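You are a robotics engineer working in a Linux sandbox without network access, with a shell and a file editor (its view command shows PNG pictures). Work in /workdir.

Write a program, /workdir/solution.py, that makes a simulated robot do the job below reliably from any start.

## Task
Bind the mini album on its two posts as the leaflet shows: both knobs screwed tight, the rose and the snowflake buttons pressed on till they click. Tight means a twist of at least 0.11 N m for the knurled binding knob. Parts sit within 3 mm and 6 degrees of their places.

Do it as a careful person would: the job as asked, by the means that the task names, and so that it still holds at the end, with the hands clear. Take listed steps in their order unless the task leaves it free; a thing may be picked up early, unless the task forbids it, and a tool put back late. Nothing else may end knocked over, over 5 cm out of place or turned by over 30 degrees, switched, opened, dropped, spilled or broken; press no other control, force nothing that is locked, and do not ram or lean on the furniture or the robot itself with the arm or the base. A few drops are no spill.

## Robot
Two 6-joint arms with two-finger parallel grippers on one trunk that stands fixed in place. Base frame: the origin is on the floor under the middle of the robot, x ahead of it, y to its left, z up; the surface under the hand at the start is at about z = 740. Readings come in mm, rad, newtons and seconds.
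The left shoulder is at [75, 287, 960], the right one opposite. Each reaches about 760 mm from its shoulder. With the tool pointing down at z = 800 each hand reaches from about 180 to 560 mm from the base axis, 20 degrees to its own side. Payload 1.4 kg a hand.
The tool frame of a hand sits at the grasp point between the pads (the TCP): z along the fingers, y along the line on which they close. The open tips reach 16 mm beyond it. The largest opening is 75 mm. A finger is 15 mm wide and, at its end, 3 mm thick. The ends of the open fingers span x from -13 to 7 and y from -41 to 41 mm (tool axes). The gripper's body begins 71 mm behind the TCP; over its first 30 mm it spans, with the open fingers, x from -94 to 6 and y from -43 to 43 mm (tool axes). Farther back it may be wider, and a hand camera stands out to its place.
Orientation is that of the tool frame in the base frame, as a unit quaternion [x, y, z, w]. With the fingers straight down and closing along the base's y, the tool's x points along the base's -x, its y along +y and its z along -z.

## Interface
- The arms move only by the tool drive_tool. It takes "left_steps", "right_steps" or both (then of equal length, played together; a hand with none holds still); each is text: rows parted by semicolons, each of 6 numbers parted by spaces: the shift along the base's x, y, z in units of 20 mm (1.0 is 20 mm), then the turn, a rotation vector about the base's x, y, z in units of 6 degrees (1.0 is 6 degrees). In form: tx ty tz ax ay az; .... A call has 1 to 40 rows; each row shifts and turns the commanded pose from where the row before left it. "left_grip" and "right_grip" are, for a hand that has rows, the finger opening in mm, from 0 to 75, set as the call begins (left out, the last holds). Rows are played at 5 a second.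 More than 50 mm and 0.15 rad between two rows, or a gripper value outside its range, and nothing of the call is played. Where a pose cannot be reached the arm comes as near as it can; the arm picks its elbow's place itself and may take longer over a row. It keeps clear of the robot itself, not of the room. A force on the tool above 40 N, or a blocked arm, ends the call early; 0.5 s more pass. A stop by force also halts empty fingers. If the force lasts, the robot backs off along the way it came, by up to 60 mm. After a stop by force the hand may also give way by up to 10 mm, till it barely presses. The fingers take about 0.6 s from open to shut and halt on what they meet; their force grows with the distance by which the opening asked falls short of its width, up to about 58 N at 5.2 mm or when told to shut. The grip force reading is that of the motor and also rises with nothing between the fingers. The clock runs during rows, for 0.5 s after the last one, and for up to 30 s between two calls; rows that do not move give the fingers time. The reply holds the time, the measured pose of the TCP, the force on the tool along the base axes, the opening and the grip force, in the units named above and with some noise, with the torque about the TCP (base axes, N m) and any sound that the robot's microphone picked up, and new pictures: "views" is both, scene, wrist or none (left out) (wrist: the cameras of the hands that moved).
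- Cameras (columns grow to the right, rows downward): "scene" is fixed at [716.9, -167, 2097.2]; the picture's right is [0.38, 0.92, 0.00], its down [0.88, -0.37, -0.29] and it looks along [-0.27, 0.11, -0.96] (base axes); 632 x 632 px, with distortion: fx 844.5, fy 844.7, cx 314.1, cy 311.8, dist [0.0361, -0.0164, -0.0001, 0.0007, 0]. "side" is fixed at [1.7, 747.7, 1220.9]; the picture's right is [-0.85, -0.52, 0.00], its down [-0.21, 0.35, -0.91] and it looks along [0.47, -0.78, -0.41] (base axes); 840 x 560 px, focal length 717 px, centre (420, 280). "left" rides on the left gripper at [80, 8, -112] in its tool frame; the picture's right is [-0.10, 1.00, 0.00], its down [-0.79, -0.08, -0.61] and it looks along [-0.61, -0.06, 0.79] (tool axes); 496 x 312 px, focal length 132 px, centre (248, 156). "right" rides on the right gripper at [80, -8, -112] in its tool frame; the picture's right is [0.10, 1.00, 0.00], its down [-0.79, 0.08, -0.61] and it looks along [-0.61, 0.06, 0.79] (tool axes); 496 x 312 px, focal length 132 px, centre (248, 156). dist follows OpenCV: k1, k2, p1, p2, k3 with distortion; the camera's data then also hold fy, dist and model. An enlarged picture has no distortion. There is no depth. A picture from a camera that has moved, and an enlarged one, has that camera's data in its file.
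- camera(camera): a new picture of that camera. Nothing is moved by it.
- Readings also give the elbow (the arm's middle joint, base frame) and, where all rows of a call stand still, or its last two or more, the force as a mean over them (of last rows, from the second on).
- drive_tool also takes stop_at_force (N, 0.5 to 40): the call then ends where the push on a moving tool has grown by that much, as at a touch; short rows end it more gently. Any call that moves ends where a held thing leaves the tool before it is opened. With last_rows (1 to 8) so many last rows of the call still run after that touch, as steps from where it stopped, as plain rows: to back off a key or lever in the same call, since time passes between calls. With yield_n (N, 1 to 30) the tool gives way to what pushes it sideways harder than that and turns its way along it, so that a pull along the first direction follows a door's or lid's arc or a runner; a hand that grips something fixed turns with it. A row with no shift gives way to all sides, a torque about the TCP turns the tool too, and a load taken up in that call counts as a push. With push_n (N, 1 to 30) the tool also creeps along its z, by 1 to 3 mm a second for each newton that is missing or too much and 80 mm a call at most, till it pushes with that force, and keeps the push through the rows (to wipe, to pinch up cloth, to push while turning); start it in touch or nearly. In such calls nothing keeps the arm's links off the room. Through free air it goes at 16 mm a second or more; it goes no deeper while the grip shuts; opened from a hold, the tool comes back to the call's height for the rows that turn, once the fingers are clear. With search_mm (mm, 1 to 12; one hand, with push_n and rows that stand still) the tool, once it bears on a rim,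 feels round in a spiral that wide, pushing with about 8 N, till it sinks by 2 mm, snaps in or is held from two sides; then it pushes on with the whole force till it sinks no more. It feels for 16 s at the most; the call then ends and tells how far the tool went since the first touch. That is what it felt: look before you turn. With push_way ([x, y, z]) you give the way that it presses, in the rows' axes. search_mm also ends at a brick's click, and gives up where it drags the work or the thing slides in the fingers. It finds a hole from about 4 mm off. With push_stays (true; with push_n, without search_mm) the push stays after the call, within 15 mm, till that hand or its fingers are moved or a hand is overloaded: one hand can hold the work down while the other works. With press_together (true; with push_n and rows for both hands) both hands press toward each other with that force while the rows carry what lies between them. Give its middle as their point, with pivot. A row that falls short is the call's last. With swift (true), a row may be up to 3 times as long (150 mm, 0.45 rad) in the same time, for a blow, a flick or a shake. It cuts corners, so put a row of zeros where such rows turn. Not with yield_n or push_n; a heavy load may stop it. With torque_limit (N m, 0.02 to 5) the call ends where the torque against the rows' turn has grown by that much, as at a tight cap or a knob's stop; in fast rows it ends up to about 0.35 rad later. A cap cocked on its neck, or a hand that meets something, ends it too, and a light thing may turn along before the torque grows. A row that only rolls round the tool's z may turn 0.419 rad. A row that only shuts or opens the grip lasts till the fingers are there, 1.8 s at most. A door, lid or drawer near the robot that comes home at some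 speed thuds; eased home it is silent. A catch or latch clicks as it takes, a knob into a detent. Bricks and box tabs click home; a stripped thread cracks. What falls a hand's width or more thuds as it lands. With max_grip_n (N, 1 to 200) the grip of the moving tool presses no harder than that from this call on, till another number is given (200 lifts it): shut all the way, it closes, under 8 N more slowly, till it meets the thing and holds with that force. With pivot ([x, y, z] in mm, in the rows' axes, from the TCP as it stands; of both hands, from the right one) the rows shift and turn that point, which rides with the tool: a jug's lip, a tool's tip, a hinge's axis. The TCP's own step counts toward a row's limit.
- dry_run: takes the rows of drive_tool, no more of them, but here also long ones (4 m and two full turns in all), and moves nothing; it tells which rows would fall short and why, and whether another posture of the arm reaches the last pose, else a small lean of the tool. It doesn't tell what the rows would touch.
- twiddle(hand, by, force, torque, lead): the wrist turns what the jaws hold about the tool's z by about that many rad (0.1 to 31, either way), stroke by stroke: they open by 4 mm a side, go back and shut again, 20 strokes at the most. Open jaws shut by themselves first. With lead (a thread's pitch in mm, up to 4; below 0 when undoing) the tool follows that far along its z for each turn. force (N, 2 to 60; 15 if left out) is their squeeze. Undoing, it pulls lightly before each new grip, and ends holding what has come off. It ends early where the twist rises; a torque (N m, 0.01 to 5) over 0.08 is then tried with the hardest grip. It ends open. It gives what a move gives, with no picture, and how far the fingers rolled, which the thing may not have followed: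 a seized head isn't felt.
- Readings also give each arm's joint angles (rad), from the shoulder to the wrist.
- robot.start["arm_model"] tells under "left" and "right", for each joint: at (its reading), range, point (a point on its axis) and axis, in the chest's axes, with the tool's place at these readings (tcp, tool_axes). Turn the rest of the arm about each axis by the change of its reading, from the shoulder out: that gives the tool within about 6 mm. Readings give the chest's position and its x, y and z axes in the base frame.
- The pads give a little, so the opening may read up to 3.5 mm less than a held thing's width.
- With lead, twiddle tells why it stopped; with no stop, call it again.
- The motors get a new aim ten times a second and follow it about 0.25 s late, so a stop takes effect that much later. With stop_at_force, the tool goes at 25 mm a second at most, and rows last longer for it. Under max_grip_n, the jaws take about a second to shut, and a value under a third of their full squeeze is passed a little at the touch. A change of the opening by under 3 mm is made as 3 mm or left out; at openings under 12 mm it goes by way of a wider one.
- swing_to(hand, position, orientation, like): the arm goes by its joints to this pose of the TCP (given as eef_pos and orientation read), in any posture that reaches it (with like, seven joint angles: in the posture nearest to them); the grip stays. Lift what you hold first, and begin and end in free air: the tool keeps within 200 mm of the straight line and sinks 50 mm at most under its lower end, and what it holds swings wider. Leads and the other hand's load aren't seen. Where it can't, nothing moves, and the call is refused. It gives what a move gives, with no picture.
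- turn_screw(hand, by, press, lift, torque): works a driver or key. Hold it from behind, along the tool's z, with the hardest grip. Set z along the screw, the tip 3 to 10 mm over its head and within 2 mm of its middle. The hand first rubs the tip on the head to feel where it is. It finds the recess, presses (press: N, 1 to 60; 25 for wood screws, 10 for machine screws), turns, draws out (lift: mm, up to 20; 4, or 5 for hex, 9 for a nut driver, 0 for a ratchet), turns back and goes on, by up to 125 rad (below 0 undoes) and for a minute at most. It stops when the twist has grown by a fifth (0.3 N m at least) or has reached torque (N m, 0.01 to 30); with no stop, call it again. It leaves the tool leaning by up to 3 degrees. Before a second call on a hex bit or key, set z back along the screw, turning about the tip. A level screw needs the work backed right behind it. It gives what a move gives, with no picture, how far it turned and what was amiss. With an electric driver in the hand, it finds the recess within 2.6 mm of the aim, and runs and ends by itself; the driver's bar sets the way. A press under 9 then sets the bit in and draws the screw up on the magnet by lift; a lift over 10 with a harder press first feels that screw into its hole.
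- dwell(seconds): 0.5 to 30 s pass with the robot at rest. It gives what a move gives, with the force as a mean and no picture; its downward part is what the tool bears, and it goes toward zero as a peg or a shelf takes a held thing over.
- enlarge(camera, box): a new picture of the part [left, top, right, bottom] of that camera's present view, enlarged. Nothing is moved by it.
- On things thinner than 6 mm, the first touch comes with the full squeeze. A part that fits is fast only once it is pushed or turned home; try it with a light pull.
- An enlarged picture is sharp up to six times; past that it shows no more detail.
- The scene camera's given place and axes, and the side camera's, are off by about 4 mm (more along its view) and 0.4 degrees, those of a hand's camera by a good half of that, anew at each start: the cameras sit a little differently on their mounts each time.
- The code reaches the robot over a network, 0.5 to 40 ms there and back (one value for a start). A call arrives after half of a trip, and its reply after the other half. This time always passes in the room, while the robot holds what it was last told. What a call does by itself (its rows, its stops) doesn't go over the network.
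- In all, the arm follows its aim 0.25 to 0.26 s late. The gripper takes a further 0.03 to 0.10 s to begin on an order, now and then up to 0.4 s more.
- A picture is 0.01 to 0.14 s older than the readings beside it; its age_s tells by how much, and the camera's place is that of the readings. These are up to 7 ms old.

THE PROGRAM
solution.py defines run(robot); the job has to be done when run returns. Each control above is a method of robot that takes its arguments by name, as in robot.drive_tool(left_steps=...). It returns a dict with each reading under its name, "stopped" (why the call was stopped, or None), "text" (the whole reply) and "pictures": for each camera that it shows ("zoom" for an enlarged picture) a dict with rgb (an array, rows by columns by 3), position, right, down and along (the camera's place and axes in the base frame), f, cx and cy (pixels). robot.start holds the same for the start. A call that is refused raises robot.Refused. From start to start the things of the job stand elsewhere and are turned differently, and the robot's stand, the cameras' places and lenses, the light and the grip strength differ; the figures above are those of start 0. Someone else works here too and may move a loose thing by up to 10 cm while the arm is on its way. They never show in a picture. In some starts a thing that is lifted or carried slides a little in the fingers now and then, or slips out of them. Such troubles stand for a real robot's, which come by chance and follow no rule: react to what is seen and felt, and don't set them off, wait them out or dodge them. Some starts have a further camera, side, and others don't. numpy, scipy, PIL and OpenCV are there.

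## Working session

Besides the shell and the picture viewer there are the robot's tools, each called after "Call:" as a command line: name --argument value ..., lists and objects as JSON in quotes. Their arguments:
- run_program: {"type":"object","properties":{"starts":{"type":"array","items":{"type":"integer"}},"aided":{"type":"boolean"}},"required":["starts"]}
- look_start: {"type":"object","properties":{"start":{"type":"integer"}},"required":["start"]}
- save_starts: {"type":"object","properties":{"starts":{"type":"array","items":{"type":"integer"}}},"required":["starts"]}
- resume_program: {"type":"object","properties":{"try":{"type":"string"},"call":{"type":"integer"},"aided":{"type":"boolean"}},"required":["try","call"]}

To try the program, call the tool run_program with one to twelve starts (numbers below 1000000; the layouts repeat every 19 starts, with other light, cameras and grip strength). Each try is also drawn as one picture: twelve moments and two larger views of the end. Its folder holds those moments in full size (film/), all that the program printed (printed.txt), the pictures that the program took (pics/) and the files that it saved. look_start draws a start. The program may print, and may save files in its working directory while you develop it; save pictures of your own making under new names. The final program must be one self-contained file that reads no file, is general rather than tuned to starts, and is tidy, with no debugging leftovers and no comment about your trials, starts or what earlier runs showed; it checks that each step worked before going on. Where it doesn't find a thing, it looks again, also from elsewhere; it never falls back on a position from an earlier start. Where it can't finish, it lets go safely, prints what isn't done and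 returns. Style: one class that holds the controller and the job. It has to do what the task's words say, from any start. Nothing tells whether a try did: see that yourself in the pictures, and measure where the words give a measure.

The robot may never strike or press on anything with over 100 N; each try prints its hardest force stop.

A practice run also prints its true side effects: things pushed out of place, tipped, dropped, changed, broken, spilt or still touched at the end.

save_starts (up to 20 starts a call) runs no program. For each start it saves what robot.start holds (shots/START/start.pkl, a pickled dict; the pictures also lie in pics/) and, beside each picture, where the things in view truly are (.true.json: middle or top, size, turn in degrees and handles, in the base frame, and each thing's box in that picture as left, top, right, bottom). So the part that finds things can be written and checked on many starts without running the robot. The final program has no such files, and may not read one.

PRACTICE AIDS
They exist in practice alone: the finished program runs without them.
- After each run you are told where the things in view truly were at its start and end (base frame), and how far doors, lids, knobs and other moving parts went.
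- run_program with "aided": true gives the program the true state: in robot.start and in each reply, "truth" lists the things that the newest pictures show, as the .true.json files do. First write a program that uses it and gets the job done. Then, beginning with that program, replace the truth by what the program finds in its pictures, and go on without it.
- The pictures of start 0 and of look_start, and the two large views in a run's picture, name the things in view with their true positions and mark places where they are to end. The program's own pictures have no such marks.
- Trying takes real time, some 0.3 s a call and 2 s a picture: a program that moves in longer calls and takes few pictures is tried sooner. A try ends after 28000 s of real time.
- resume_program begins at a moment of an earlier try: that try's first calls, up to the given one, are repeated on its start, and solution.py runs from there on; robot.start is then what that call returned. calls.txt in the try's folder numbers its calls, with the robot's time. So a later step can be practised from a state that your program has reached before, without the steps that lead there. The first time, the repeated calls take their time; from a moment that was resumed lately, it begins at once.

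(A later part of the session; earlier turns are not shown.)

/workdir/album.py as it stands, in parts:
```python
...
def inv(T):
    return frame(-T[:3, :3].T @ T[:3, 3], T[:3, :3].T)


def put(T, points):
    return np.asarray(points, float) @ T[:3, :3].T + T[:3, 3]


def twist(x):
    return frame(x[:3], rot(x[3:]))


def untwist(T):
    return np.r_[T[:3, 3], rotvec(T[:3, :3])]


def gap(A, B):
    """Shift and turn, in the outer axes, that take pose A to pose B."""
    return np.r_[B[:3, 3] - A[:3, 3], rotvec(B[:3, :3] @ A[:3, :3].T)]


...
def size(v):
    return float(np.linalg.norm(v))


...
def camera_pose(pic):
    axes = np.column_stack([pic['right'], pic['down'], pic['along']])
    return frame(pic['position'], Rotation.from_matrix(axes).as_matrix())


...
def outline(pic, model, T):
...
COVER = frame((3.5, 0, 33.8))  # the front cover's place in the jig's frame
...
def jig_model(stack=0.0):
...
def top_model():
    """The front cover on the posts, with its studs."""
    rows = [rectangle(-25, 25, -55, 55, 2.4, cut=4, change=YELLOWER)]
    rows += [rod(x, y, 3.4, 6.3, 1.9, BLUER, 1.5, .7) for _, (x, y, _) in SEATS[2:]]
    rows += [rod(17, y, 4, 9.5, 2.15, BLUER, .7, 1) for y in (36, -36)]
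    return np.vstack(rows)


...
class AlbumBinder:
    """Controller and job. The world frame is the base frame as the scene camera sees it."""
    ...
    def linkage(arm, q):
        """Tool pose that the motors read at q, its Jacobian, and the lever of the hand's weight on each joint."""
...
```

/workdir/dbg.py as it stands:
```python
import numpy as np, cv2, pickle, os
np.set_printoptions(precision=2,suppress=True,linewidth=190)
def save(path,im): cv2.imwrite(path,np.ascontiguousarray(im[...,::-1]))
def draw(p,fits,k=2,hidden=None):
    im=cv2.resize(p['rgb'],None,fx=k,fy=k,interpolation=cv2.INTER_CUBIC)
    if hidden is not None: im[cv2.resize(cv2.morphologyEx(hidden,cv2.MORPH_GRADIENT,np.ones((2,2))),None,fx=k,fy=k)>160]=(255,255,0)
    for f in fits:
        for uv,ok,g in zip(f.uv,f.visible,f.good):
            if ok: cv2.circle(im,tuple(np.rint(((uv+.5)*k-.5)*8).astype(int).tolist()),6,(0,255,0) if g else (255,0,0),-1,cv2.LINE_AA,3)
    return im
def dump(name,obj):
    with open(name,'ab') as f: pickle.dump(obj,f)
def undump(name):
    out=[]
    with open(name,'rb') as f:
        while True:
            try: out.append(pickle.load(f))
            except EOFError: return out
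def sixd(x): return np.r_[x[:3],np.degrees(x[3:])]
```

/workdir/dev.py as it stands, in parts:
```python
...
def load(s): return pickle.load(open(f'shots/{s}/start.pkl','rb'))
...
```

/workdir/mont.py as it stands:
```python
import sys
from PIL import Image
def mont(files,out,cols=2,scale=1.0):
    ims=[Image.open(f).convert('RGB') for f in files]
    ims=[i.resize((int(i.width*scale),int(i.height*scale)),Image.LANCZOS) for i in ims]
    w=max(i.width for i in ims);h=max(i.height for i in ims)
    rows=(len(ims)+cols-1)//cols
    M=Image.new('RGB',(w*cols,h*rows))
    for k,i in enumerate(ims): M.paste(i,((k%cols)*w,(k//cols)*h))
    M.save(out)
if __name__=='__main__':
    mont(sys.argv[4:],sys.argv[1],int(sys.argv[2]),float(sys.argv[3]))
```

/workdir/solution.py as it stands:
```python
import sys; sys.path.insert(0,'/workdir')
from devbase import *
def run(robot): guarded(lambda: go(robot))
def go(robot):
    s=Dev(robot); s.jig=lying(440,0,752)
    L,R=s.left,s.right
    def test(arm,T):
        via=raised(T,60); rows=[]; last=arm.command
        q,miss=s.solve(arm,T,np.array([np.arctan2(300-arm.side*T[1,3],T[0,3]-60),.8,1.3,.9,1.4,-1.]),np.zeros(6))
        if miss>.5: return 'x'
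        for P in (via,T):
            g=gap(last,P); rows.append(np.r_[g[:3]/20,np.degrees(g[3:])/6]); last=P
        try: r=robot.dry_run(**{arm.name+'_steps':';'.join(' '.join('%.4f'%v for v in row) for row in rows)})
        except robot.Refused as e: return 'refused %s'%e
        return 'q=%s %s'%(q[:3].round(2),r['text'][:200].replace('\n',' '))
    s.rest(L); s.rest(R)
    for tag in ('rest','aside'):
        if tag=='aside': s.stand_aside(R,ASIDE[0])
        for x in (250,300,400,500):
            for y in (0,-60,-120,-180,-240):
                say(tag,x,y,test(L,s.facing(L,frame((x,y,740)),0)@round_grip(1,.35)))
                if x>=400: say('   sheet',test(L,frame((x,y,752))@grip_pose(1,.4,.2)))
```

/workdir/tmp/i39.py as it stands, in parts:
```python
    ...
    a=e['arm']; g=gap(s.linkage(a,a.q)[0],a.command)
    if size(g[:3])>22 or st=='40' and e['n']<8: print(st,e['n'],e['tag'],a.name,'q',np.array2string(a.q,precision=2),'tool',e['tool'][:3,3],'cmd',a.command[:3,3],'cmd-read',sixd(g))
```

```bash
cd /workdir && ls runs/028_start38/d14[01]* runs/028_start38/d139* runs/028_start38/d147*; python mont.py tmp/m.png 2 0.8 runs/028_start38/d139*.jpg runs/028_start38/d140*.jpg runs/028_start38/d141*.jpg runs/028_start38/d147*.jpg;  awk '/===== button/{f++} f==2' runs/028_start38/log.txt | sed -n 24,36p | cut -c1-220
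```

```text
runs/028_start38/d139_jig.jpg
runs/028_start38/d140_carried.jpg
runs/028_start38/d141_cover.jpg
runs/028_start38/d147_jig.jpg
[138] carried right 0.70 17 [-0.68 -0.4  -0.02  0.    0.01 -0.  ]
[139] jig right 0.81 58 [ 1.13 -0.81  0.5  -0.38 -0.15 -0.11]
[140] carried right 0.60 12 [-0.71 -0.3   0.01  0.01 -0.   -0.  ]
[141] cover right 0.07 2 [ 0.94  1.52  0.02 -0.   -0.    0.59]
   aim miss=[-10.41  -2.97  -0.    -0.39   1.46   0.14] above=23.67 off=[ -4.1   -9.89 -18.07 -57.16  -1.26  -6.32] moving=[0 1 0 1 1 0]
   aim miss=[-12.05  -5.61  -0.    -0.68   1.46  -0.54] above=21.61 off=[ -1.6   -8.65 -21.38 -71.27  -2.94  -1.94] moving=[0 1 0 1 0 0]
   aim miss=[-12.57  -5.98  -0.    -0.72   1.44  -0.63] above=20.37 off=[ -0.64 -11.35 -16.57 -81.32  -3.86  -1.93] moving=[0 1 0 1 0 0]
   plan leans=[40. 30.] cost=9.1 relay=0
[142] button right 0.91 34 [ 3.99 -3.68 -0.24 -0.   -0.   -0.  ]
[143] button right 0.88 29 [ 0.33 -0.61 -0.35  0.   -0.   -0.  ]
   touch miss=[ 2.24  1.22 -0.1   0.05 -0.28  0.04]
[144] button right 0.77 20 [-2.2  -0.01 -0.14  0.   -0.   -0.  ]
   at miss=[-4.55  1.16 -0.01  0.    0.    0.  ]
```

View /workdir/tmp/m.png

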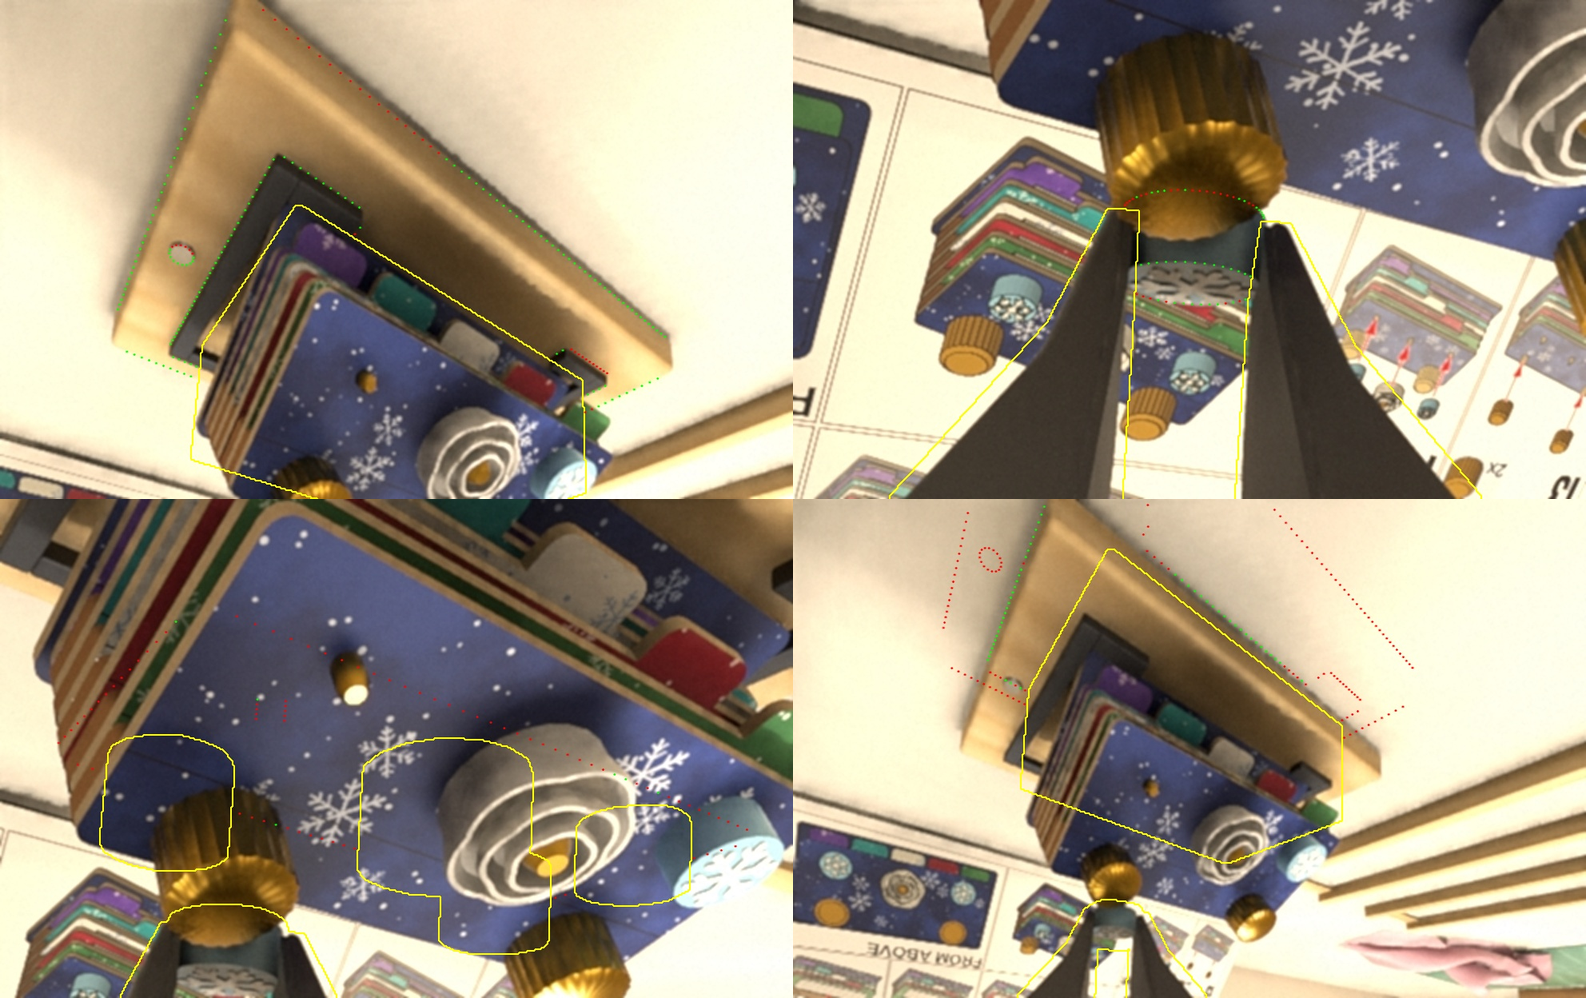

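```bash
cd /workdir && cat > tmp/campose.py <<'E'
import sys,glob; sys.path.insert(0,'/workdir')
from album import *
from dbg import *
for d in sorted(glob.glob('runs/028_start*')):
    E=[e for e in undump(d+'/log.pkl') if e['pic'] and e['fit']]
    mounts={}
    for e in E:
        a=e['arm']; M=inv(AlbumBinder.linkage(a,a.q)[0])@camera_pose(e['pic']); mounts.setdefault(a.name,[]).append((e,M))
    for k,L in mounts.items():
        M0=twist(np.median([untwist(inv(L[0][1])@M) for e,M in L],0)); M0=L[0][1]@M0
        for e,M in L:
            x=untwist(inv(M0)@M)
            bad=e['tag'] in('jig','cover') and e['fit'].share<.55 and e['n']>14
            if size(x[:3])>1.5 or bad: print(d[-2:],e['n'],e['tag'],k,'%.2f'%e['fit'].share,sixd(x),e['pic'].get('age_s'),e['arm'].q.round(2))
E
python tmp/campose.py | head -70
```

```text
38 104 knob right 1.00 [-0.14 -0.84 -1.25 -0.03 -0.01  0.04] 0.045 [-0.04  0.31  2.41  0.17  1.56 -0.01]
38 141 cover right 0.07 [ 0.03 -0.19 -0.33  0.    0.02  0.05] 0.025 [ 0.45  0.54  1.92 -0.03  1.56 -0.03]
38 147 jig right 0.29 [ 0.45 -0.63 -1.13  0.32  0.02  0.07] 0.04 [ 0.45  0.48  1.93 -0.02  1.53 -0.04]
40 10 jig right 0.00 [-0.63 -0.67 -1.38 -0.01 -0.   -0.01] 0.035 [-1.33 -0.27  2.16  1.5   1.64  2.05]
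40 11 jig right 0.00 [-0.72 -0.76 -1.43  0.01  0.   -0.01] 0.025 [-1.33 -0.27  2.16  1.5   1.64  2.05]
40 15 jig right 0.00 [ 0.51 -0.33 -0.42  0.03 -0.07 -0.03] 0.024 [-1.48  0.36  1.55  1.52  1.35 -0.1 ]
40 16 jig right 0.00 [ 0.37 -0.25 -0.48  0.01  0.03 -0.08] 0.037 [-1.48  0.36  1.55  1.52  1.36 -0.1 ]
40 32 spacer right 0.00 [ 0.55 -1.55 -0.49  0.01 -0.01 -0.  ] 0.027 [-0.91  0.35  2.55  0.19  0.85  1.29]
40 33 spacer right 0.00 [ 0.55 -1.78 -0.51 -0.03 -0.04 -0.03] 0.04 [-0.91  0.35  2.55  0.19  0.84  1.29]
40 38 spacer right 0.99 [-1.9   0.27  0.04 -0.    0.02 -0.03] 0.037 [ 0.07  0.64  1.63  0.79  1.17 -0.98]
40 39 spacer right 0.98 [-1.8   0.18  0.27 -0.01 -0.    0.01] 0.051 [-0.    0.57  1.91  0.49  1.02 -1.05]
40 40 spacer right 0.97 [-1.87 -0.   -0.07 -0.    0.07 -0.01] 0.044 [ 0.07  0.6   1.67  0.81  1.17 -0.99]
40 41 spacer right 0.97 [-1.64  0.33  0.08 -0.01  0.    0.02] 0.029 [-0.01  0.55  1.95  0.46  1.03 -1.04]
40 43 spacer right 0.96 [-1.58  0.02  0.15  0.02  0.04  0.04] 0.037 [-0.01  0.55  1.94  0.48  1.03 -1.04]
40 44 spacer right 1.00 [-1.59  0.13 -0.    0.01  0.02 -0.01] 0.034 [ 0.06  0.62  1.63  0.86  1.16 -0.98]
40 45 spacer right 0.98 [-1.67  0.19  0.38 -0.03  0.02 -0.01] 0.036 [-0.01  0.55  1.93  0.48  1.03 -1.05]
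40 46 spacer right 0.98 [-1.68  0.43 -0.08  0.02  0.03 -0.01] 0.04 [ 0.06  0.62  1.63  0.85  1.16 -0.98]
40 47 spacer right 0.96 [-1.62  0.47  0.12  0.01  0.02 -0.  ] 0.031 [-0.01  0.55  1.94  0.47  1.03 -1.04]
40 48 spacer right 0.98 [-1.49  0.27 -0.05  0.02  0.07 -0.01] 0.041 [ 0.06  0.62  1.63  0.86  1.16 -0.98]
40 49 spacer right 0.97 [-1.81 -0.07  0.25 -0.03  0.03  0.03] 0.052 [-0.02  0.54  1.96  0.47  1.02 -1.06]
40 50 spacer right 0.98 [-1.61  0.21 -0.36  0.01  0.01  0.02] 0.037 [ 0.04  0.6   1.67  0.85  1.16 -0.99]
40 51 spacer right 0.96 [-1.56  0.24  0.1  -0.01 -0.01  0.05] 0.031 [-0.04  0.53  1.98  0.46  1.02 -1.06]
40 52 spacer right 0.99 [-1.69 -0.11 -0.18 -0.04 -0.02  0.02] 0.036 [ 0.03  0.62  1.64  0.89  1.16 -0.99]
40 53 spacer right 0.98 [-1.67  0.16  0.13 -0.01  0.04 -0.01] 0.027 [-0.04  0.52  1.98  0.46  1.02 -1.05]
41 91 knob right 0.92 [-1.54 -0.07  0.02  0.03  0.   -0.01] 0.017 [-0.02  0.83  1.47  0.46  1.52  0.02]
41 97 knob right 0.53 [-1.5  -0.02  0.21 -0.02  0.02  0.05] 0.016 [-0.02  0.87  1.49  0.4   1.52  0.02]
41 98 knob right 1.00 [-1.51 -0.21  0.06 -0.01  0.02  0.02] 0.018 [-0.02  0.79  1.45  0.53  1.52  0.02]
41 110 knob right 1.00 [-1.63  0.03  0.13  0.   -0.01 -0.02] 0.016 [-0.02  0.79  1.44  0.54  1.52  0.02]
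41 118 knob right 1.00 [-1.45 -0.13  0.39 -0.01  0.03 -0.01] 0.032 [-0.02  0.78  1.45  0.53  1.52  0.02]
41 128 knob right 0.44 [-1.49  0.33 -0.01 -0.02  0.03  0.05] 0.032 [-0.02  0.88  1.48  0.42  1.52  0.02]
41 129 knob right 0.52 [-1.49  0.33 -0.01 -0.02  0.03  0.05] 0.027 [-0.02  0.88  1.48  0.42  1.52  0.02]
```

```bash
cd /workdir && cat > tmp/i38.py <<'E'
import sys,glob; sys.path.insert(0,'/workdir')
from album import *
from dbg import *
for e in undump('runs/028_start38/log.pkl'):
    if e['n'] in (138,139,140,141,146,147,148,149,150,151):
        a=e['arm']; tip=put(e['jig']@COVER,(-13,-37,7))
        print(e['n'],e['tag'],'foot-tip',(e['tool']@a.held)[:3,3]-tip,'q',a.q.round(3)*1000,'cmd-read',sixd(gap(AlbumBinder.linkage(a,a.q)[0],a.command)))
E
python tmp/i38.py; awk '$1>=700 && $1<=730' runs/028_start38/calls.txt | tr '\n' ';'
```

```text
138 carried foot-tip [142.05  44.74 -29.99] q [ 342. 1259.  739.  593. 1185. -500.] cmd-read [ 5.13 -1.79 14.17  0.26 -1.18 -0.77]
139 jig foot-tip [ 4.55  5.45 32.25] q [ 450.  499. 1919.   58. 1530.  -30.] cmd-read [-4.05 -3.53  1.25 -0.87  0.17 -1.23]
140 carried foot-tip [17.54  6.88 23.71] q [ 449.  541. 1922.  -31. 1556.  -30.] cmd-read [-18.13  -6.24 -19.31  -2.14   4.43  -0.23]
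141 cover foot-tip [17.04  6.3  23.67] q [ 449.  541. 1922.  -31. 1556.  -30.] cmd-read [-18.13  -6.24 -19.31  -2.14   4.43  -0.23]
146 carried foot-tip [145.74  46.   -30.76] q [ 340. 1306.  646.  642. 1173. -514.] cmd-read [ 2.52  0.   16.31  0.62 -1.14 -0.16]
147 jig foot-tip [15.05 12.17 47.71] q [ 452.  477. 1933.  -16. 1530.  -36.] cmd-read [-14.41 -10.55 -12.07  -3.04   4.03  -1.72]
148 jig foot-tip [-0.    0.75 34.45] q [ 453.  477. 1945.   52. 1551.  -36.] cmd-read [ 0.79  0.4   0.12 -0.27  0.31 -0.94]
149 carried foot-tip [-0.03 -0.86  7.3 ] q [ 447.  548. 1946.    7. 1557.  -31.] cmd-read [-3.09 -0.72 -7.17 -0.24  0.49 -0.5 ]
150 cover foot-tip [-0.47 -0.79  7.29] q [ 447.  548. 1946.    7. 1557.  -31.] cmd-read [-3.09 -0.72 -7.17 -0.24  0.49 -0.5 ]
151 carried foot-tip [1.66 0.73 6.8 ] q [ 450.  552. 1936.    7. 1556.  -34.] cmd-read [ 2.47  3.67 10.02  0.38 -0.86 -0.61]
700 1416.4 s enlarge;701 1418.2 s drive_tool;702 1420.0 s drive_tool;703 1420.0 s enlarge;704 1422.1 s drive_tool;705 1423.9 s drive_tool;706 1423.9 s enlarge;707 1427.0 s drive_tool;708 1427.1 s enlarge;709 1429.3 s drive_tool;710 1431.3 s drive_tool;711 1433.5 s drive_tool;712 1435.7 s drive_tool;713 1437.8 s drive_tool;714 1437.8 s enlarge;715 1438.0 s enlarge;716 1440.4 s drive_tool;717 1442.5 s drive_tool;718 1444.7 s drive_tool;719 1446.7 s drive_tool;720 1449.5 s drive_tool;721 1451.2 s drive_tool;722 1452.2 s drive_tool;723 1453.3 s drive_tool;724 1455.2 s drive_tool;725 1472.3 s drive_tool;726 1472.3 s enlarge;727 1474.4 s drive_tool;728 1474.4 s enlarge;729 1476.4 s drive_tool;730 1478.4 s drive_tool;
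```

```bash
cd /workdir && cat > tmp/gaps.py <<'E'
import sys,glob,os; sys.path.insert(0,'/workdir')
from album import *
from dbg import *
for d in sorted(glob.glob('runs/01[2-9]_start*')+glob.glob('runs/02*_start*')):
    if not os.path.exists(d+'/log.pkl') or d[-2:] in('39','40','55') and '028' in d: continue
    try: E=[e for e in undump(d+'/log.pkl') if isinstance(e,dict) and e.get('pic') and e.get('fit')]
    except Exception as x: continue
    n=0
    for e in E:
        a=e['arm']
        try: g=gap(AlbumBinder.linkage(a,a.q)[0],a.command)
        except Exception: continue
        n+=1
        if (size(g[3:])>.04 or e['tag']=='jig' and e['fit'].share<.45 and e['n']>6): print(d[5:],e['n'],e['tag'],a.name,'%.2f'%e['fit'].share,sixd(g).round(1),a.q.round(2))
E
python tmp/gaps.py | head -70
```

```text
012_start0 65 jig left 0.16 [-2.9 -0.2 -9.1  0.3  0.2 -0.2] [ 0.61  1.18  0.63  1.06  1.14 -1.02]
012_start0 120 jig left 0.18 [ 5.7 -5.1 13.2 -1.5 -2.4 -0.1] [ 0.61  1.27  0.52  1.13  1.13 -1.03]
012_start0 121 held left 0.89 [ 5.7 -5.1 13.2 -1.5 -2.4 -0.1] [ 0.61  1.27  0.52  1.13  1.13 -1.03]
012_start0 125 jig left 0.21 [ 6.7 -5.1 16.2 -1.5 -2.1  0.1] [ 0.61  1.38  0.32  1.23  1.13 -1.03]
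012_start0 129 jig left 0.86 [ 4.4 -5.8 10.7 -1.8 -1.5 -0. ] [ 0.61  1.36  0.3   1.25  1.13 -1.03]
012_start0 130 held left 0.87 [ 4.4 -5.8 10.7 -1.8 -1.5 -0. ] [ 0.61  1.36  0.3   1.25  1.13 -1.03]
012_start0 131 jig left 0.10 [-0.3  3.5 -6.4 -0.1  1.2  0.4] [ 0.6   1.22  0.52  1.1   1.12 -1.03]
012_start0 132 jig left 0.19 [ 3.7 -3.   6.2 -1.2 -0.7  0.2] [ 0.6   1.36  0.31  1.24  1.12 -1.03]
012_start0 135 jig left 0.24 [ 1.4 -2.5  6.3 -0.5 -0.7 -0.1] [ 0.6   1.34  0.35  1.2   1.12 -1.02]
012_start0 139 jig left 0.26 [-6.   3.  -6.3  1.3  1.6  0. ] [ 0.61  1.32  0.45  1.09  1.12 -1.03]
012_start0 140 jig left 0.03 [ -4.2   1.7 -14.5   1.8   1.7   0. ] [ 0.69  1.07  0.74  0.97  1.39 -1.02]
012_start0 141 seated left 0.15 [ -4.2   1.7 -14.5   1.8   1.7   0. ] [ 0.69  1.07  0.74  0.97  1.39 -1.02]
017_start0 114 jig right 0.17 [ 6.8  4.7 14.1  0.7 -1.4  1. ] [ 0.42  0.76  1.42  0.59  1.56 -0.01]
027_start0 160 jig right 0.79 [-11.2  -6.5  -4.8  -1.5   1.7  -1.7] [ 0.45  0.53  1.92  0.01  1.53 -0.02]
027_start0 161 carried right 0.55 [-21.7 -12.1 -25.1  -3.    5.5  -1.1] [ 0.45  0.53  1.94 -0.04  1.55 -0.01]
027_start0 162 cover right 0.05 [-21.7 -12.1 -25.1  -3.    5.5  -1.1] [ 0.45  0.53  1.94 -0.04  1.55 -0.01]
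027_start0 163 carried right 0.60 [-20.7  -9.9 -13.1  -2.2   5.2  -0.8] [ 0.45  0.54  1.94 -0.06  1.55 -0.02]
027_start0 164 cover right 0.06 [-20.7  -9.9 -13.1  -2.2   5.2  -0.8] [ 0.45  0.54  1.94 -0.06  1.55 -0.02]
027_start0 165 carried right 0.69 [-21.3 -12.7 -13.9  -2.1   5.1  -1.1] [ 0.44  0.54  1.93 -0.05  1.55 -0.01]
027_start0 166 cover right 0.05 [-21.3 -12.7 -13.9  -2.1   5.1  -1.1] [ 0.44  0.54  1.93 -0.05  1.55 -0.01]
027_start0 167 carried right 0.60 [-24.1  -9.4 -15.   -2.4   5.2  -0.2] [ 0.45  0.54  1.93 -0.05  1.55 -0.02]
027_start0 168 cover right 0.05 [-24.1  -9.4 -15.   -2.4   5.2  -0.2] [ 0.45  0.54  1.93 -0.05  1.55 -0.02]
027_start0 169 carried right 0.60 [-23.4 -13.2 -15.9  -2.6   5.6  -0.3] [ 0.44  0.54  1.94 -0.06  1.55 -0.02]
027_start0 170 cover right 0.06 [-23.4 -13.2 -15.9  -2.6   5.6  -0.3] [ 0.44  0.54  1.94 -0.06  1.55 -0.02]
027_start0 171 carried right 0.50 [-25.8  -9.9 -16.4  -2.6   5.5   0.1] [ 0.45  0.54  1.94 -0.05  1.55 -0.02]
027_start0 172 cover right 0.07 [-25.8  -9.9 -16.4  -2.6   5.5   0.1] [ 0.45  0.54  1.94 -0.05  1.55 -0.02]
027_start0 173 carried right 0.47 [-23.4 -14.1 -16.2  -2.7   5.5  -0.6] [ 0.44  0.54  1.94 -0.05  1.55 -0.02]
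027_start0 174 cover right 0.07 [-23.4 -14.1 -16.2  -2.7   5.5  -0.6] [ 0.44  0.54  1.94 -0.05  1.55 -0.02]
027_start0 175 carried right 0.41 [-27.1 -11.8 -16.4  -2.8   6.   -0. ] [ 0.45  0.54  1.94 -0.06  1.55 -0.02]
027_start0 176 cover right 0.06 [-27.1 -11.8 -16.4  -2.8   6.   -0. ] [ 0.45  0.54  1.94 -0.06  1.55 -0.02]
027_start0 177 carried right 0.53 [-27.7 -10.6 -17.2  -2.6   6.2  -0.2] [ 0.45  0.54  1.94 -0.06  1.55 -0.02]
027_start0 178 cover right 0.06 [-27.7 -10.6 -17.2  -2.6   6.2  -0.2] [ 0.45  0.54  1.94 -0.06  1.55 -0.02]
027_start0 179 carried right 0.39 [-27.6 -13.3 -17.3  -2.6   6.3  -0.1] [ 0.44  0.54  1.94 -0.06  1.56 -0.02]
027_start0 180 cover right 0.05 [-27.6 -13.3 -17.3  -2.6   6.3  -0.1] [ 0.44  0.54  1.94 -0.06  1.56 -0.02]
027_start0 181 carried right 0.41 [-28.  -10.9 -18.8  -2.6   6.4  -0.6] [ 0.45  0.54  1.94 -0.05  1.56 -0.01]
027_start0 182 cover right 0.06 [-28.  -10.9 -18.8  -2.6   6.4  -0.6] [ 0.45  0.54  1.94 -0.05  1.56 -0.01]
027_start0 183 carried right 0.49 [-29.7 -11.3 -18.8  -2.8   6.6   0.4] [ 0.45  0.54  1.94 -0.06  1.56 -0.01]
027_start0 184 cover right 0.07 [-29.7 -11.3 -18.8  -2.8   6.6   0.4] [ 0.45  0.54  1.94 -0.06  1.56 -0.01]
027_start0 185 carried right 0.42 [-28.9 -13.5 -19.3  -2.8   6.6  -0.1] [ 0.44  0.54  1.94 -0.06  1.55 -0.02]
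027_start0 186 cover right 0.06 [-28.9 -13.5 -19.3  -2.8   6.6  -0.1] [ 0.44  0.54  1.94 -0.06  1.55 -0.02]
027_start0 191 jig right 0.75 [-19.3 -12.6 -13.2  -2.5   4.   -1.5] [ 0.45  0.53  1.91  0.03  1.54 -0.  ]
027_start0 192 carried right 0.41 [-30.2 -22.2 -31.5  -4.2   7.5  -1.2] [ 0.45  0.54  1.92 -0.01  1.55 -0.  ]
027_start0 193 cover right 0.05 [-30.2 -22.2 -31.5  -4.2   7.5  -1.2] [ 0.45  0.54  1.92 -0.01  1.55 -0.  ]
027_start0 194 carried right 0.46 [-29.4 -16.8 -19.4  -3.1   6.8  -0.3] [ 0.44  0.55  1.92 -0.03  1.55 -0.01]
027_start0 195 cover right 0.04 [-29.4 -16.8 -19.4  -3.1   6.8  -0.3] [ 0.44  0.55  1.92 -0.03  1.55 -0.01]
027_start0 196 carried right 0.37 [-29.9 -15.7 -19.8  -2.9   6.9  -0.2] [ 0.44  0.55  1.92 -0.02  1.55 -0.01]
027_start0 197 cover right 0.05 [-29.9 -15.7 -19.8  -2.9   6.9  -0.2] [ 0.44  0.55  1.92 -0.02  1.55 -0.01]
027_start0 198 carried right 0.38 [-32.7 -11.7 -20.3  -2.6   7.3  -0.3] [ 0.45  0.55  1.92 -0.02  1.55 -0.01]
027_start0 199 cover right 0.05 [-32.7 -11.7 -20.3  -2.6   7.3  -0.3] [ 0.45  0.55  1.92 -0.02  1.55 -0.01]
027_start0 200 carried right 0.43 [-34.7 -12.1 -20.1  -2.9   7.6  -0.1] [ 0.45  0.55  1.92 -0.03  1.55 -0.01]
027_start0 201 cover right 0.06 [-34.7 -12.1 -20.1  -2.9   7.6  -0.1] [ 0.45  0.55  1.92 -0.03  1.55 -0.01]
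027_start0 202 carried right 0.32 [-35.5 -12.4 -20.4  -2.8   7.6  -0.1] [ 0.45  0.55  1.92 -0.02  1.55 -0.01]
027_start0 203 cover right 0.07 [-35.5 -12.4 -20.4  -2.8   7.6  -0.1] [ 0.45  0.55  1.92 -0.02  1.55 -0.01]
027_start0 204 carried right 0.30 [-35.9 -12.7 -20.9  -2.8   8.   -0.1] [ 0.45  0.55  1.92 -0.03  1.56 -0.01]
027_start0 205 cover right 0.07 [-35.9 -12.7 -20.9  -2.8   8.   -0.1] [ 0.45  0.55  1.92 -0.03  1.56 -0.01]
027_start0 206 carried right 0.33 [-35.8 -13.4 -21.3  -3.4   8.2   0.3] [ 0.45  0.55  1.93 -0.04  1.55 -0.01]
027_start0 207 cover right 0.05 [-35.8 -13.4 -21.3  -3.4   8.2   0.3] [ 0.45  0.55  1.93 -0.04  1.55 -0.01]
027_start0 208 carried right 0.34 [-36.4 -13.  -21.9  -3.    8.3  -0.2] [ 0.45  0.55  1.93 -0.03  1.55 -0.  ]
027_start0 209 cover right 0.06 [-36.4 -13.  -21.9  -3.    8.3  -0.2] [ 0.45  0.55  1.93 -0.03  1.55 -0.  ]
027_start0 210 carried right 0.35 [-33.7 -17.8 -23.   -3.4   8.2  -0.2] [ 0.44  0.54  1.93 -0.03  1.55 -0.01]
027_start0 211 cover right 0.02 [-33.7 -17.8 -23.   -3.4   8.2  -0.2] [ 0.44  0.54  1.93 -0.03  1.55 -0.01]
027_start0 212 carried right 0.30 [-36.2 -17.8 -22.3  -3.4   8.3  -0.1] [ 0.44  0.55  1.92 -0.03  1.55 -0.01]
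027_start0 213 cover right 0.06 [-36.2 -17.8 -22.3  -3.4   8.3  -0.1] [ 0.44  0.55  1.92 -0.03  1.55 -0.01]
027_start0 214 carried right 0.43 [-35.5 -17.6 -23.3  -3.4   9.   -0.3] [ 0.44  0.54  1.94 -0.05  1.55 -0.01]
027_start0 215 cover right 0.05 [-35.5 -17.6 -23.3  -3.4   9.   -0.3] [ 0.44  0.54  1.94 -0.05  1.55 -0.01]
027_start0 216 carried right 0.41 [-32.  -15.9 -18.5  -3.2   8.   -0.1] [ 0.44  0.55  1.93 -0.04  1.55 -0.01]
027_start0 217 cover right 0.06 [-32.  -15.9 -18.5  -3.2   8.   -0.1] [ 0.44  0.55  1.93 -0.04  1.55 -0.01]
027_start0 220 button right 0.78 [-13.7  -9.1 -13.   -1.9   3.7  -0.9] [ 0.37  1.22  0.88  0.55  1.24 -0.5 ]
027_start0 221 button right 0.77 [-15.5  -9.2 -22.5  -2.1   4.   -1.1] [ 0.37  1.21  0.9   0.56  1.24 -0.5 ]
027_start0 223 jig right 0.77 [-27.5 -15.3 -16.1  -3.4   6.1  -1.3] [ 0.45  0.56  1.83  0.14  1.55 -0.01]
BrokenPipeError: [Errno 32] Broken pipe
```

```bash
cd /workdir && cat > tmp/i38b.py <<'E'
import sys,glob; sys.path.insert(0,'/workdir')
from album import *
from dbg import *
L=[]
for d,ns in (('028_start38',(141,150)),('027_start0',(160,162,191,193))):
  for e in undump(f'runs/{d}/log.pkl'):
    if e['n'] in ns:
        a=e['arm']; pic=dict(e['pic'],rgb=cv2.imdecode(e['pic']['rgb'],1))
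        T=inv(e['tool']@a.mount)@e['jig']; im=cv2.resize(pic['rgb'],None,fx=1.6,fy=1.6,interpolation=cv2.INTER_CUBIC)
        for M,P in ((jig_model(40),T),(top_model(),T@COVER)):
            for uv in outline(pic,M,P)[1]: cv2.circle(im,tuple(np.rint((uv+.5)*1.6).astype(int).tolist()),1,(255,0,0),-1)
        cv2.putText(im,f"{d} {e['n']}",(3,14),0,.5,(255,255,0),1); L.append(im)
save('tmp/m.png',np.vstack([np.hstack(L[i:i+2]) for i in (0,2,4)]))
E
python tmp/i38b.py; python -c "
import pickle;s=pickle.load(open('/workdir/shots/0/start.pkl','rb'));print(s['arm_model']['right']['range'])"
```

```text
[[-2.58309, 3.01942], [-1.53589, 2.05949], [0.0, 0.0], [0.03491, 3.05433], [-1.53589, 1.53589], [0.03491, 3.10669], [-2.05949, 2.05949]]
```

View /workdir/tmp/m.png

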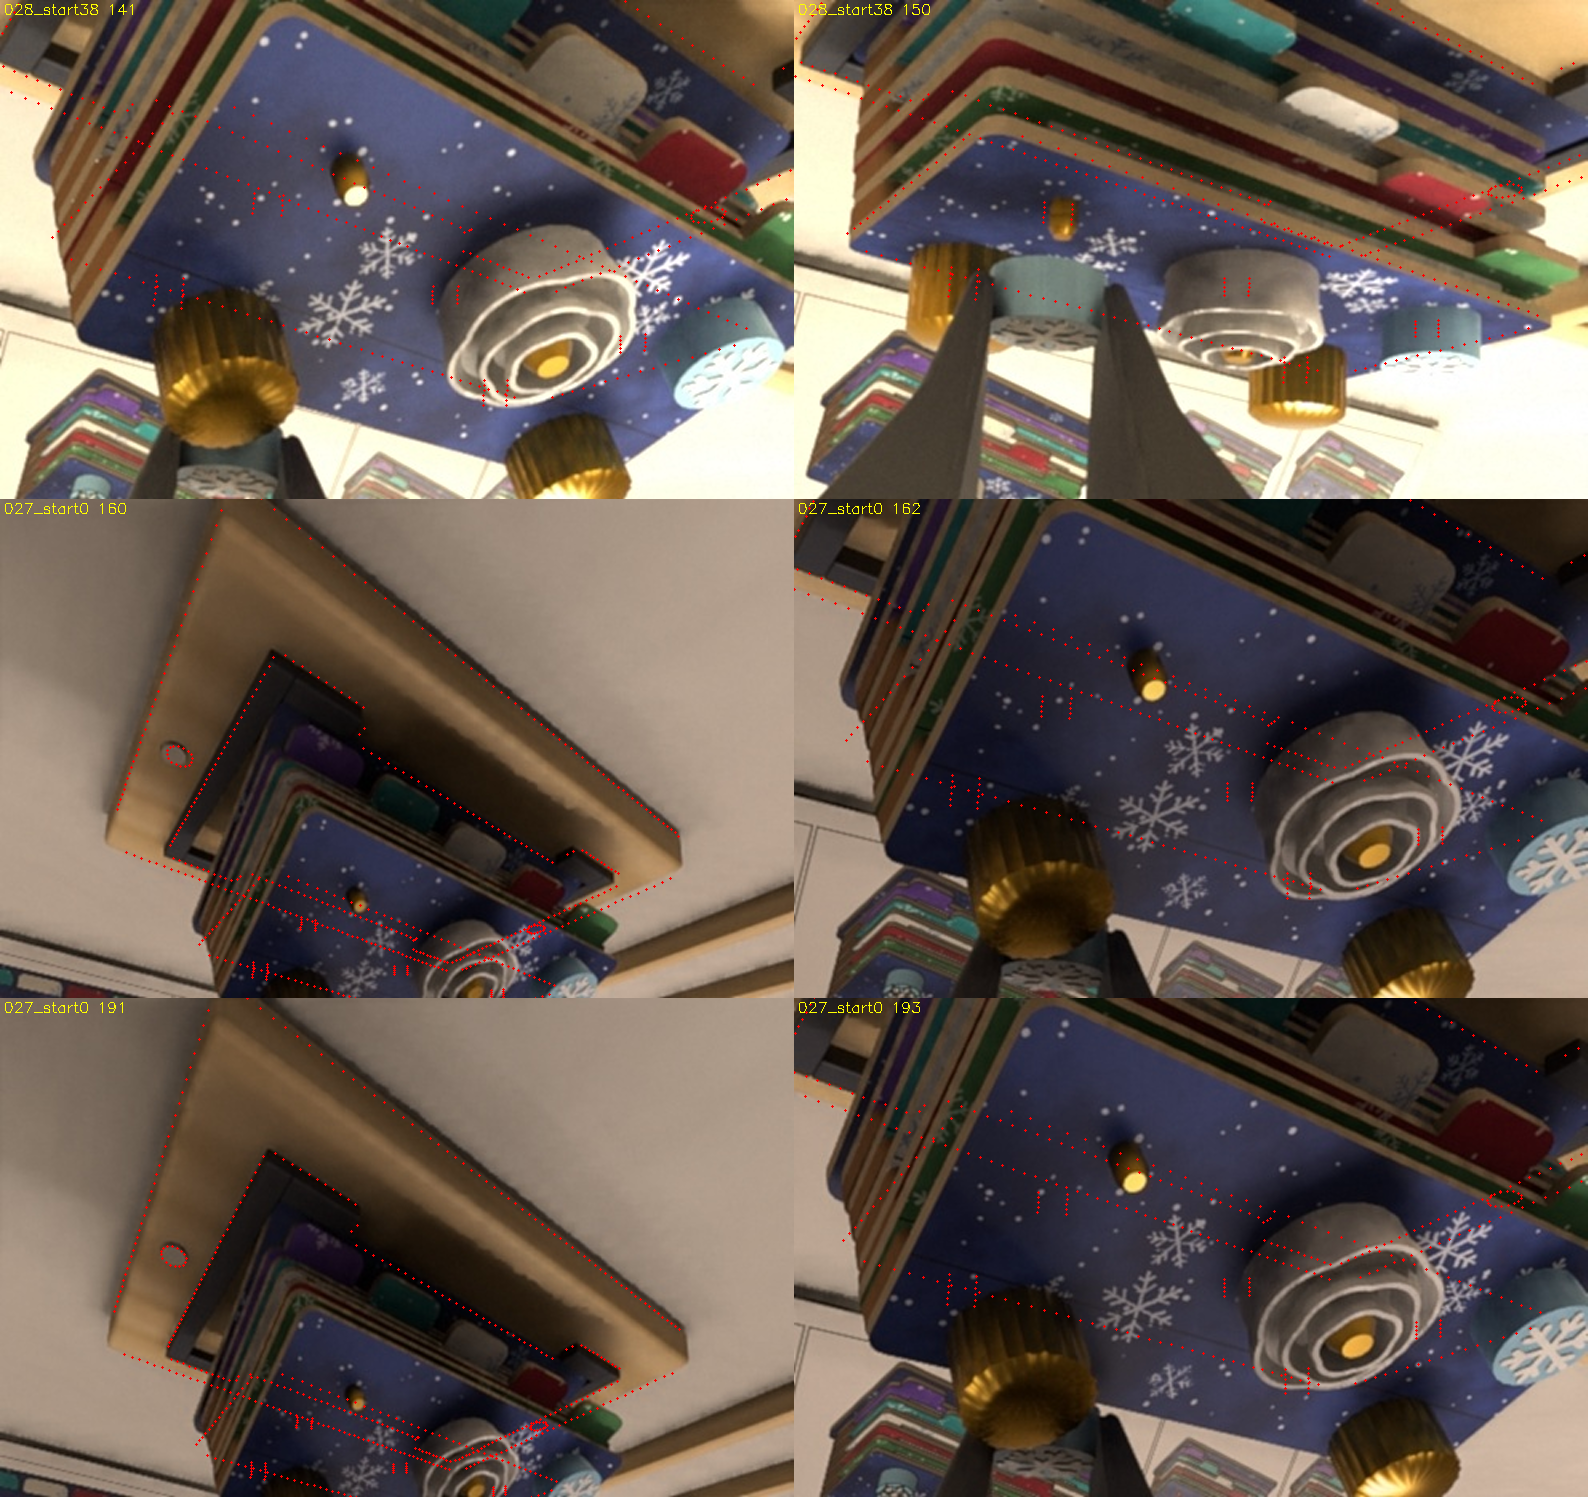

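```bash
cd /workdir && cat runs/029_start39/solution.py | head -40; cut -c1-420 runs/029_start39/log.txt | head -20
```

```text
import sys; sys.path.insert(0,'/workdir')
from devbase import *
cv2.setNumThreads(1)
class X(Full):
    def send(s,arm,commands,grip=None,**o):
        r=super().send(arm,commands,grip,**o)
        say('SEND',arm.name,len(commands),'cmd-read',sixd(gap(s.linkage(arm,arm.q)[0],arm.command)),'q',arm.q.round(2),'want',np.round(commands[-1],2) if commands[-1] is not None else '',list(s.reading.keys()) if s.first else '')
        s.first=False
        say('   TEXT',[l for l in s.reading['text'].split('\n') if not l.startswith(('left_','right_','chest','t:'))])
        return r
def run(robot):
    s=resumed(X,Counted(robot),'/workdir/runs/028_start39/state00.pkl'); s.first=True
    def job():
        a=s.right
        part=s.located('purple')[0]
        s.hover(a,part,55,50)
        s.hold_still(a,1)
        s.rest(a)
        r=s.note(robot.swing_to(hand='right',position=list(s.read(a,'eef_pos')),orientation=list(s.read(a,'orientation'))))
        say('SWING',r['text']); a.command=s.linkage(a,a.q)[0]
        s.glide(a,raised(s.tool(a),20))
        for place in ASIDE:
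            say('ASIDE',place)
            for arm in (s.left,s.right): s.stand_aside(arm,place)
        for arm in (s.left,s.right): s.rest(arm)
    guarded(job)
SEND right 24 cmd-read [  9.67  28.94 -57.76  -4.56  -2.82   0.05] q [ 0.99  1.08  0.97  0.42  2.02 -0.84] want [ 1.02  1.66  0.05  0.78  2.11 -0.87] ['stopped', 'text', 't', 'left_eef_pos', 'left_orientation', 'left_force', 'left_moment', 'left_width', 'left_grasp_force', 'left_joint angles', 'left_elbow', 'right_eef_pos', 'right_orientation', 'right_force', 'right_moment', 'right_width', 'right_grasp_force', 'right
   TEXT ['right hand out of reach, approached as far as the arm can: row 18 (row 18: the arm would meet the other arm; short by 3.0 mm and 0.0 rad)', "right joints allow a turn about the tool's z of: [2.967, 0.0]"]
SEND right 1 cmd-read [  9.65  28.83 -57.94  -4.64  -2.83   0.07] q [ 0.99  1.08  0.97  0.42  2.02 -0.84] want  
   TEXT ["right joints allow a turn about the tool's z of: [2.967, 0.0]"]
SEND right 16 cmd-read [  9.71  29.48 -49.92  -2.04  -2.92   2.22] q [-0.11 -0.07  1.9   1.38  1.26 -1.71] want [ 0.03 -0.07  2.1   1.1   1.29 -1.6 ] 
   TEXT ["right joints allow a turn about the tool's z of: [4.014, -0.175]"]
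SWING t: 102.3
left_eef_pos: [302.9, 295.4, 910.7]
left_orientation: [0.685, 0.714, -0.117, 0.082]
left_force: [1.3, -0.2, 0.4]
left_moment: [0.03, -0.02, 0.03]
left_width: 75.0
left_grasp_force: 0.0
left_joint angles: [0.002, -0.03, 0.0, 2.112, 1.103, 1.288, -1.534]
left_elbow: [71.9, 299.9, 1224.0]
right_eef_pos: [302.5, -317.4, 972.3]
right_orientation: [0.705, -0.692, -0.122, -0.1]
right_force: [0.1, 0.4, -0.2]
right_moment: [-0.02, 0.01, -0.02]
right_width: 50.0
```

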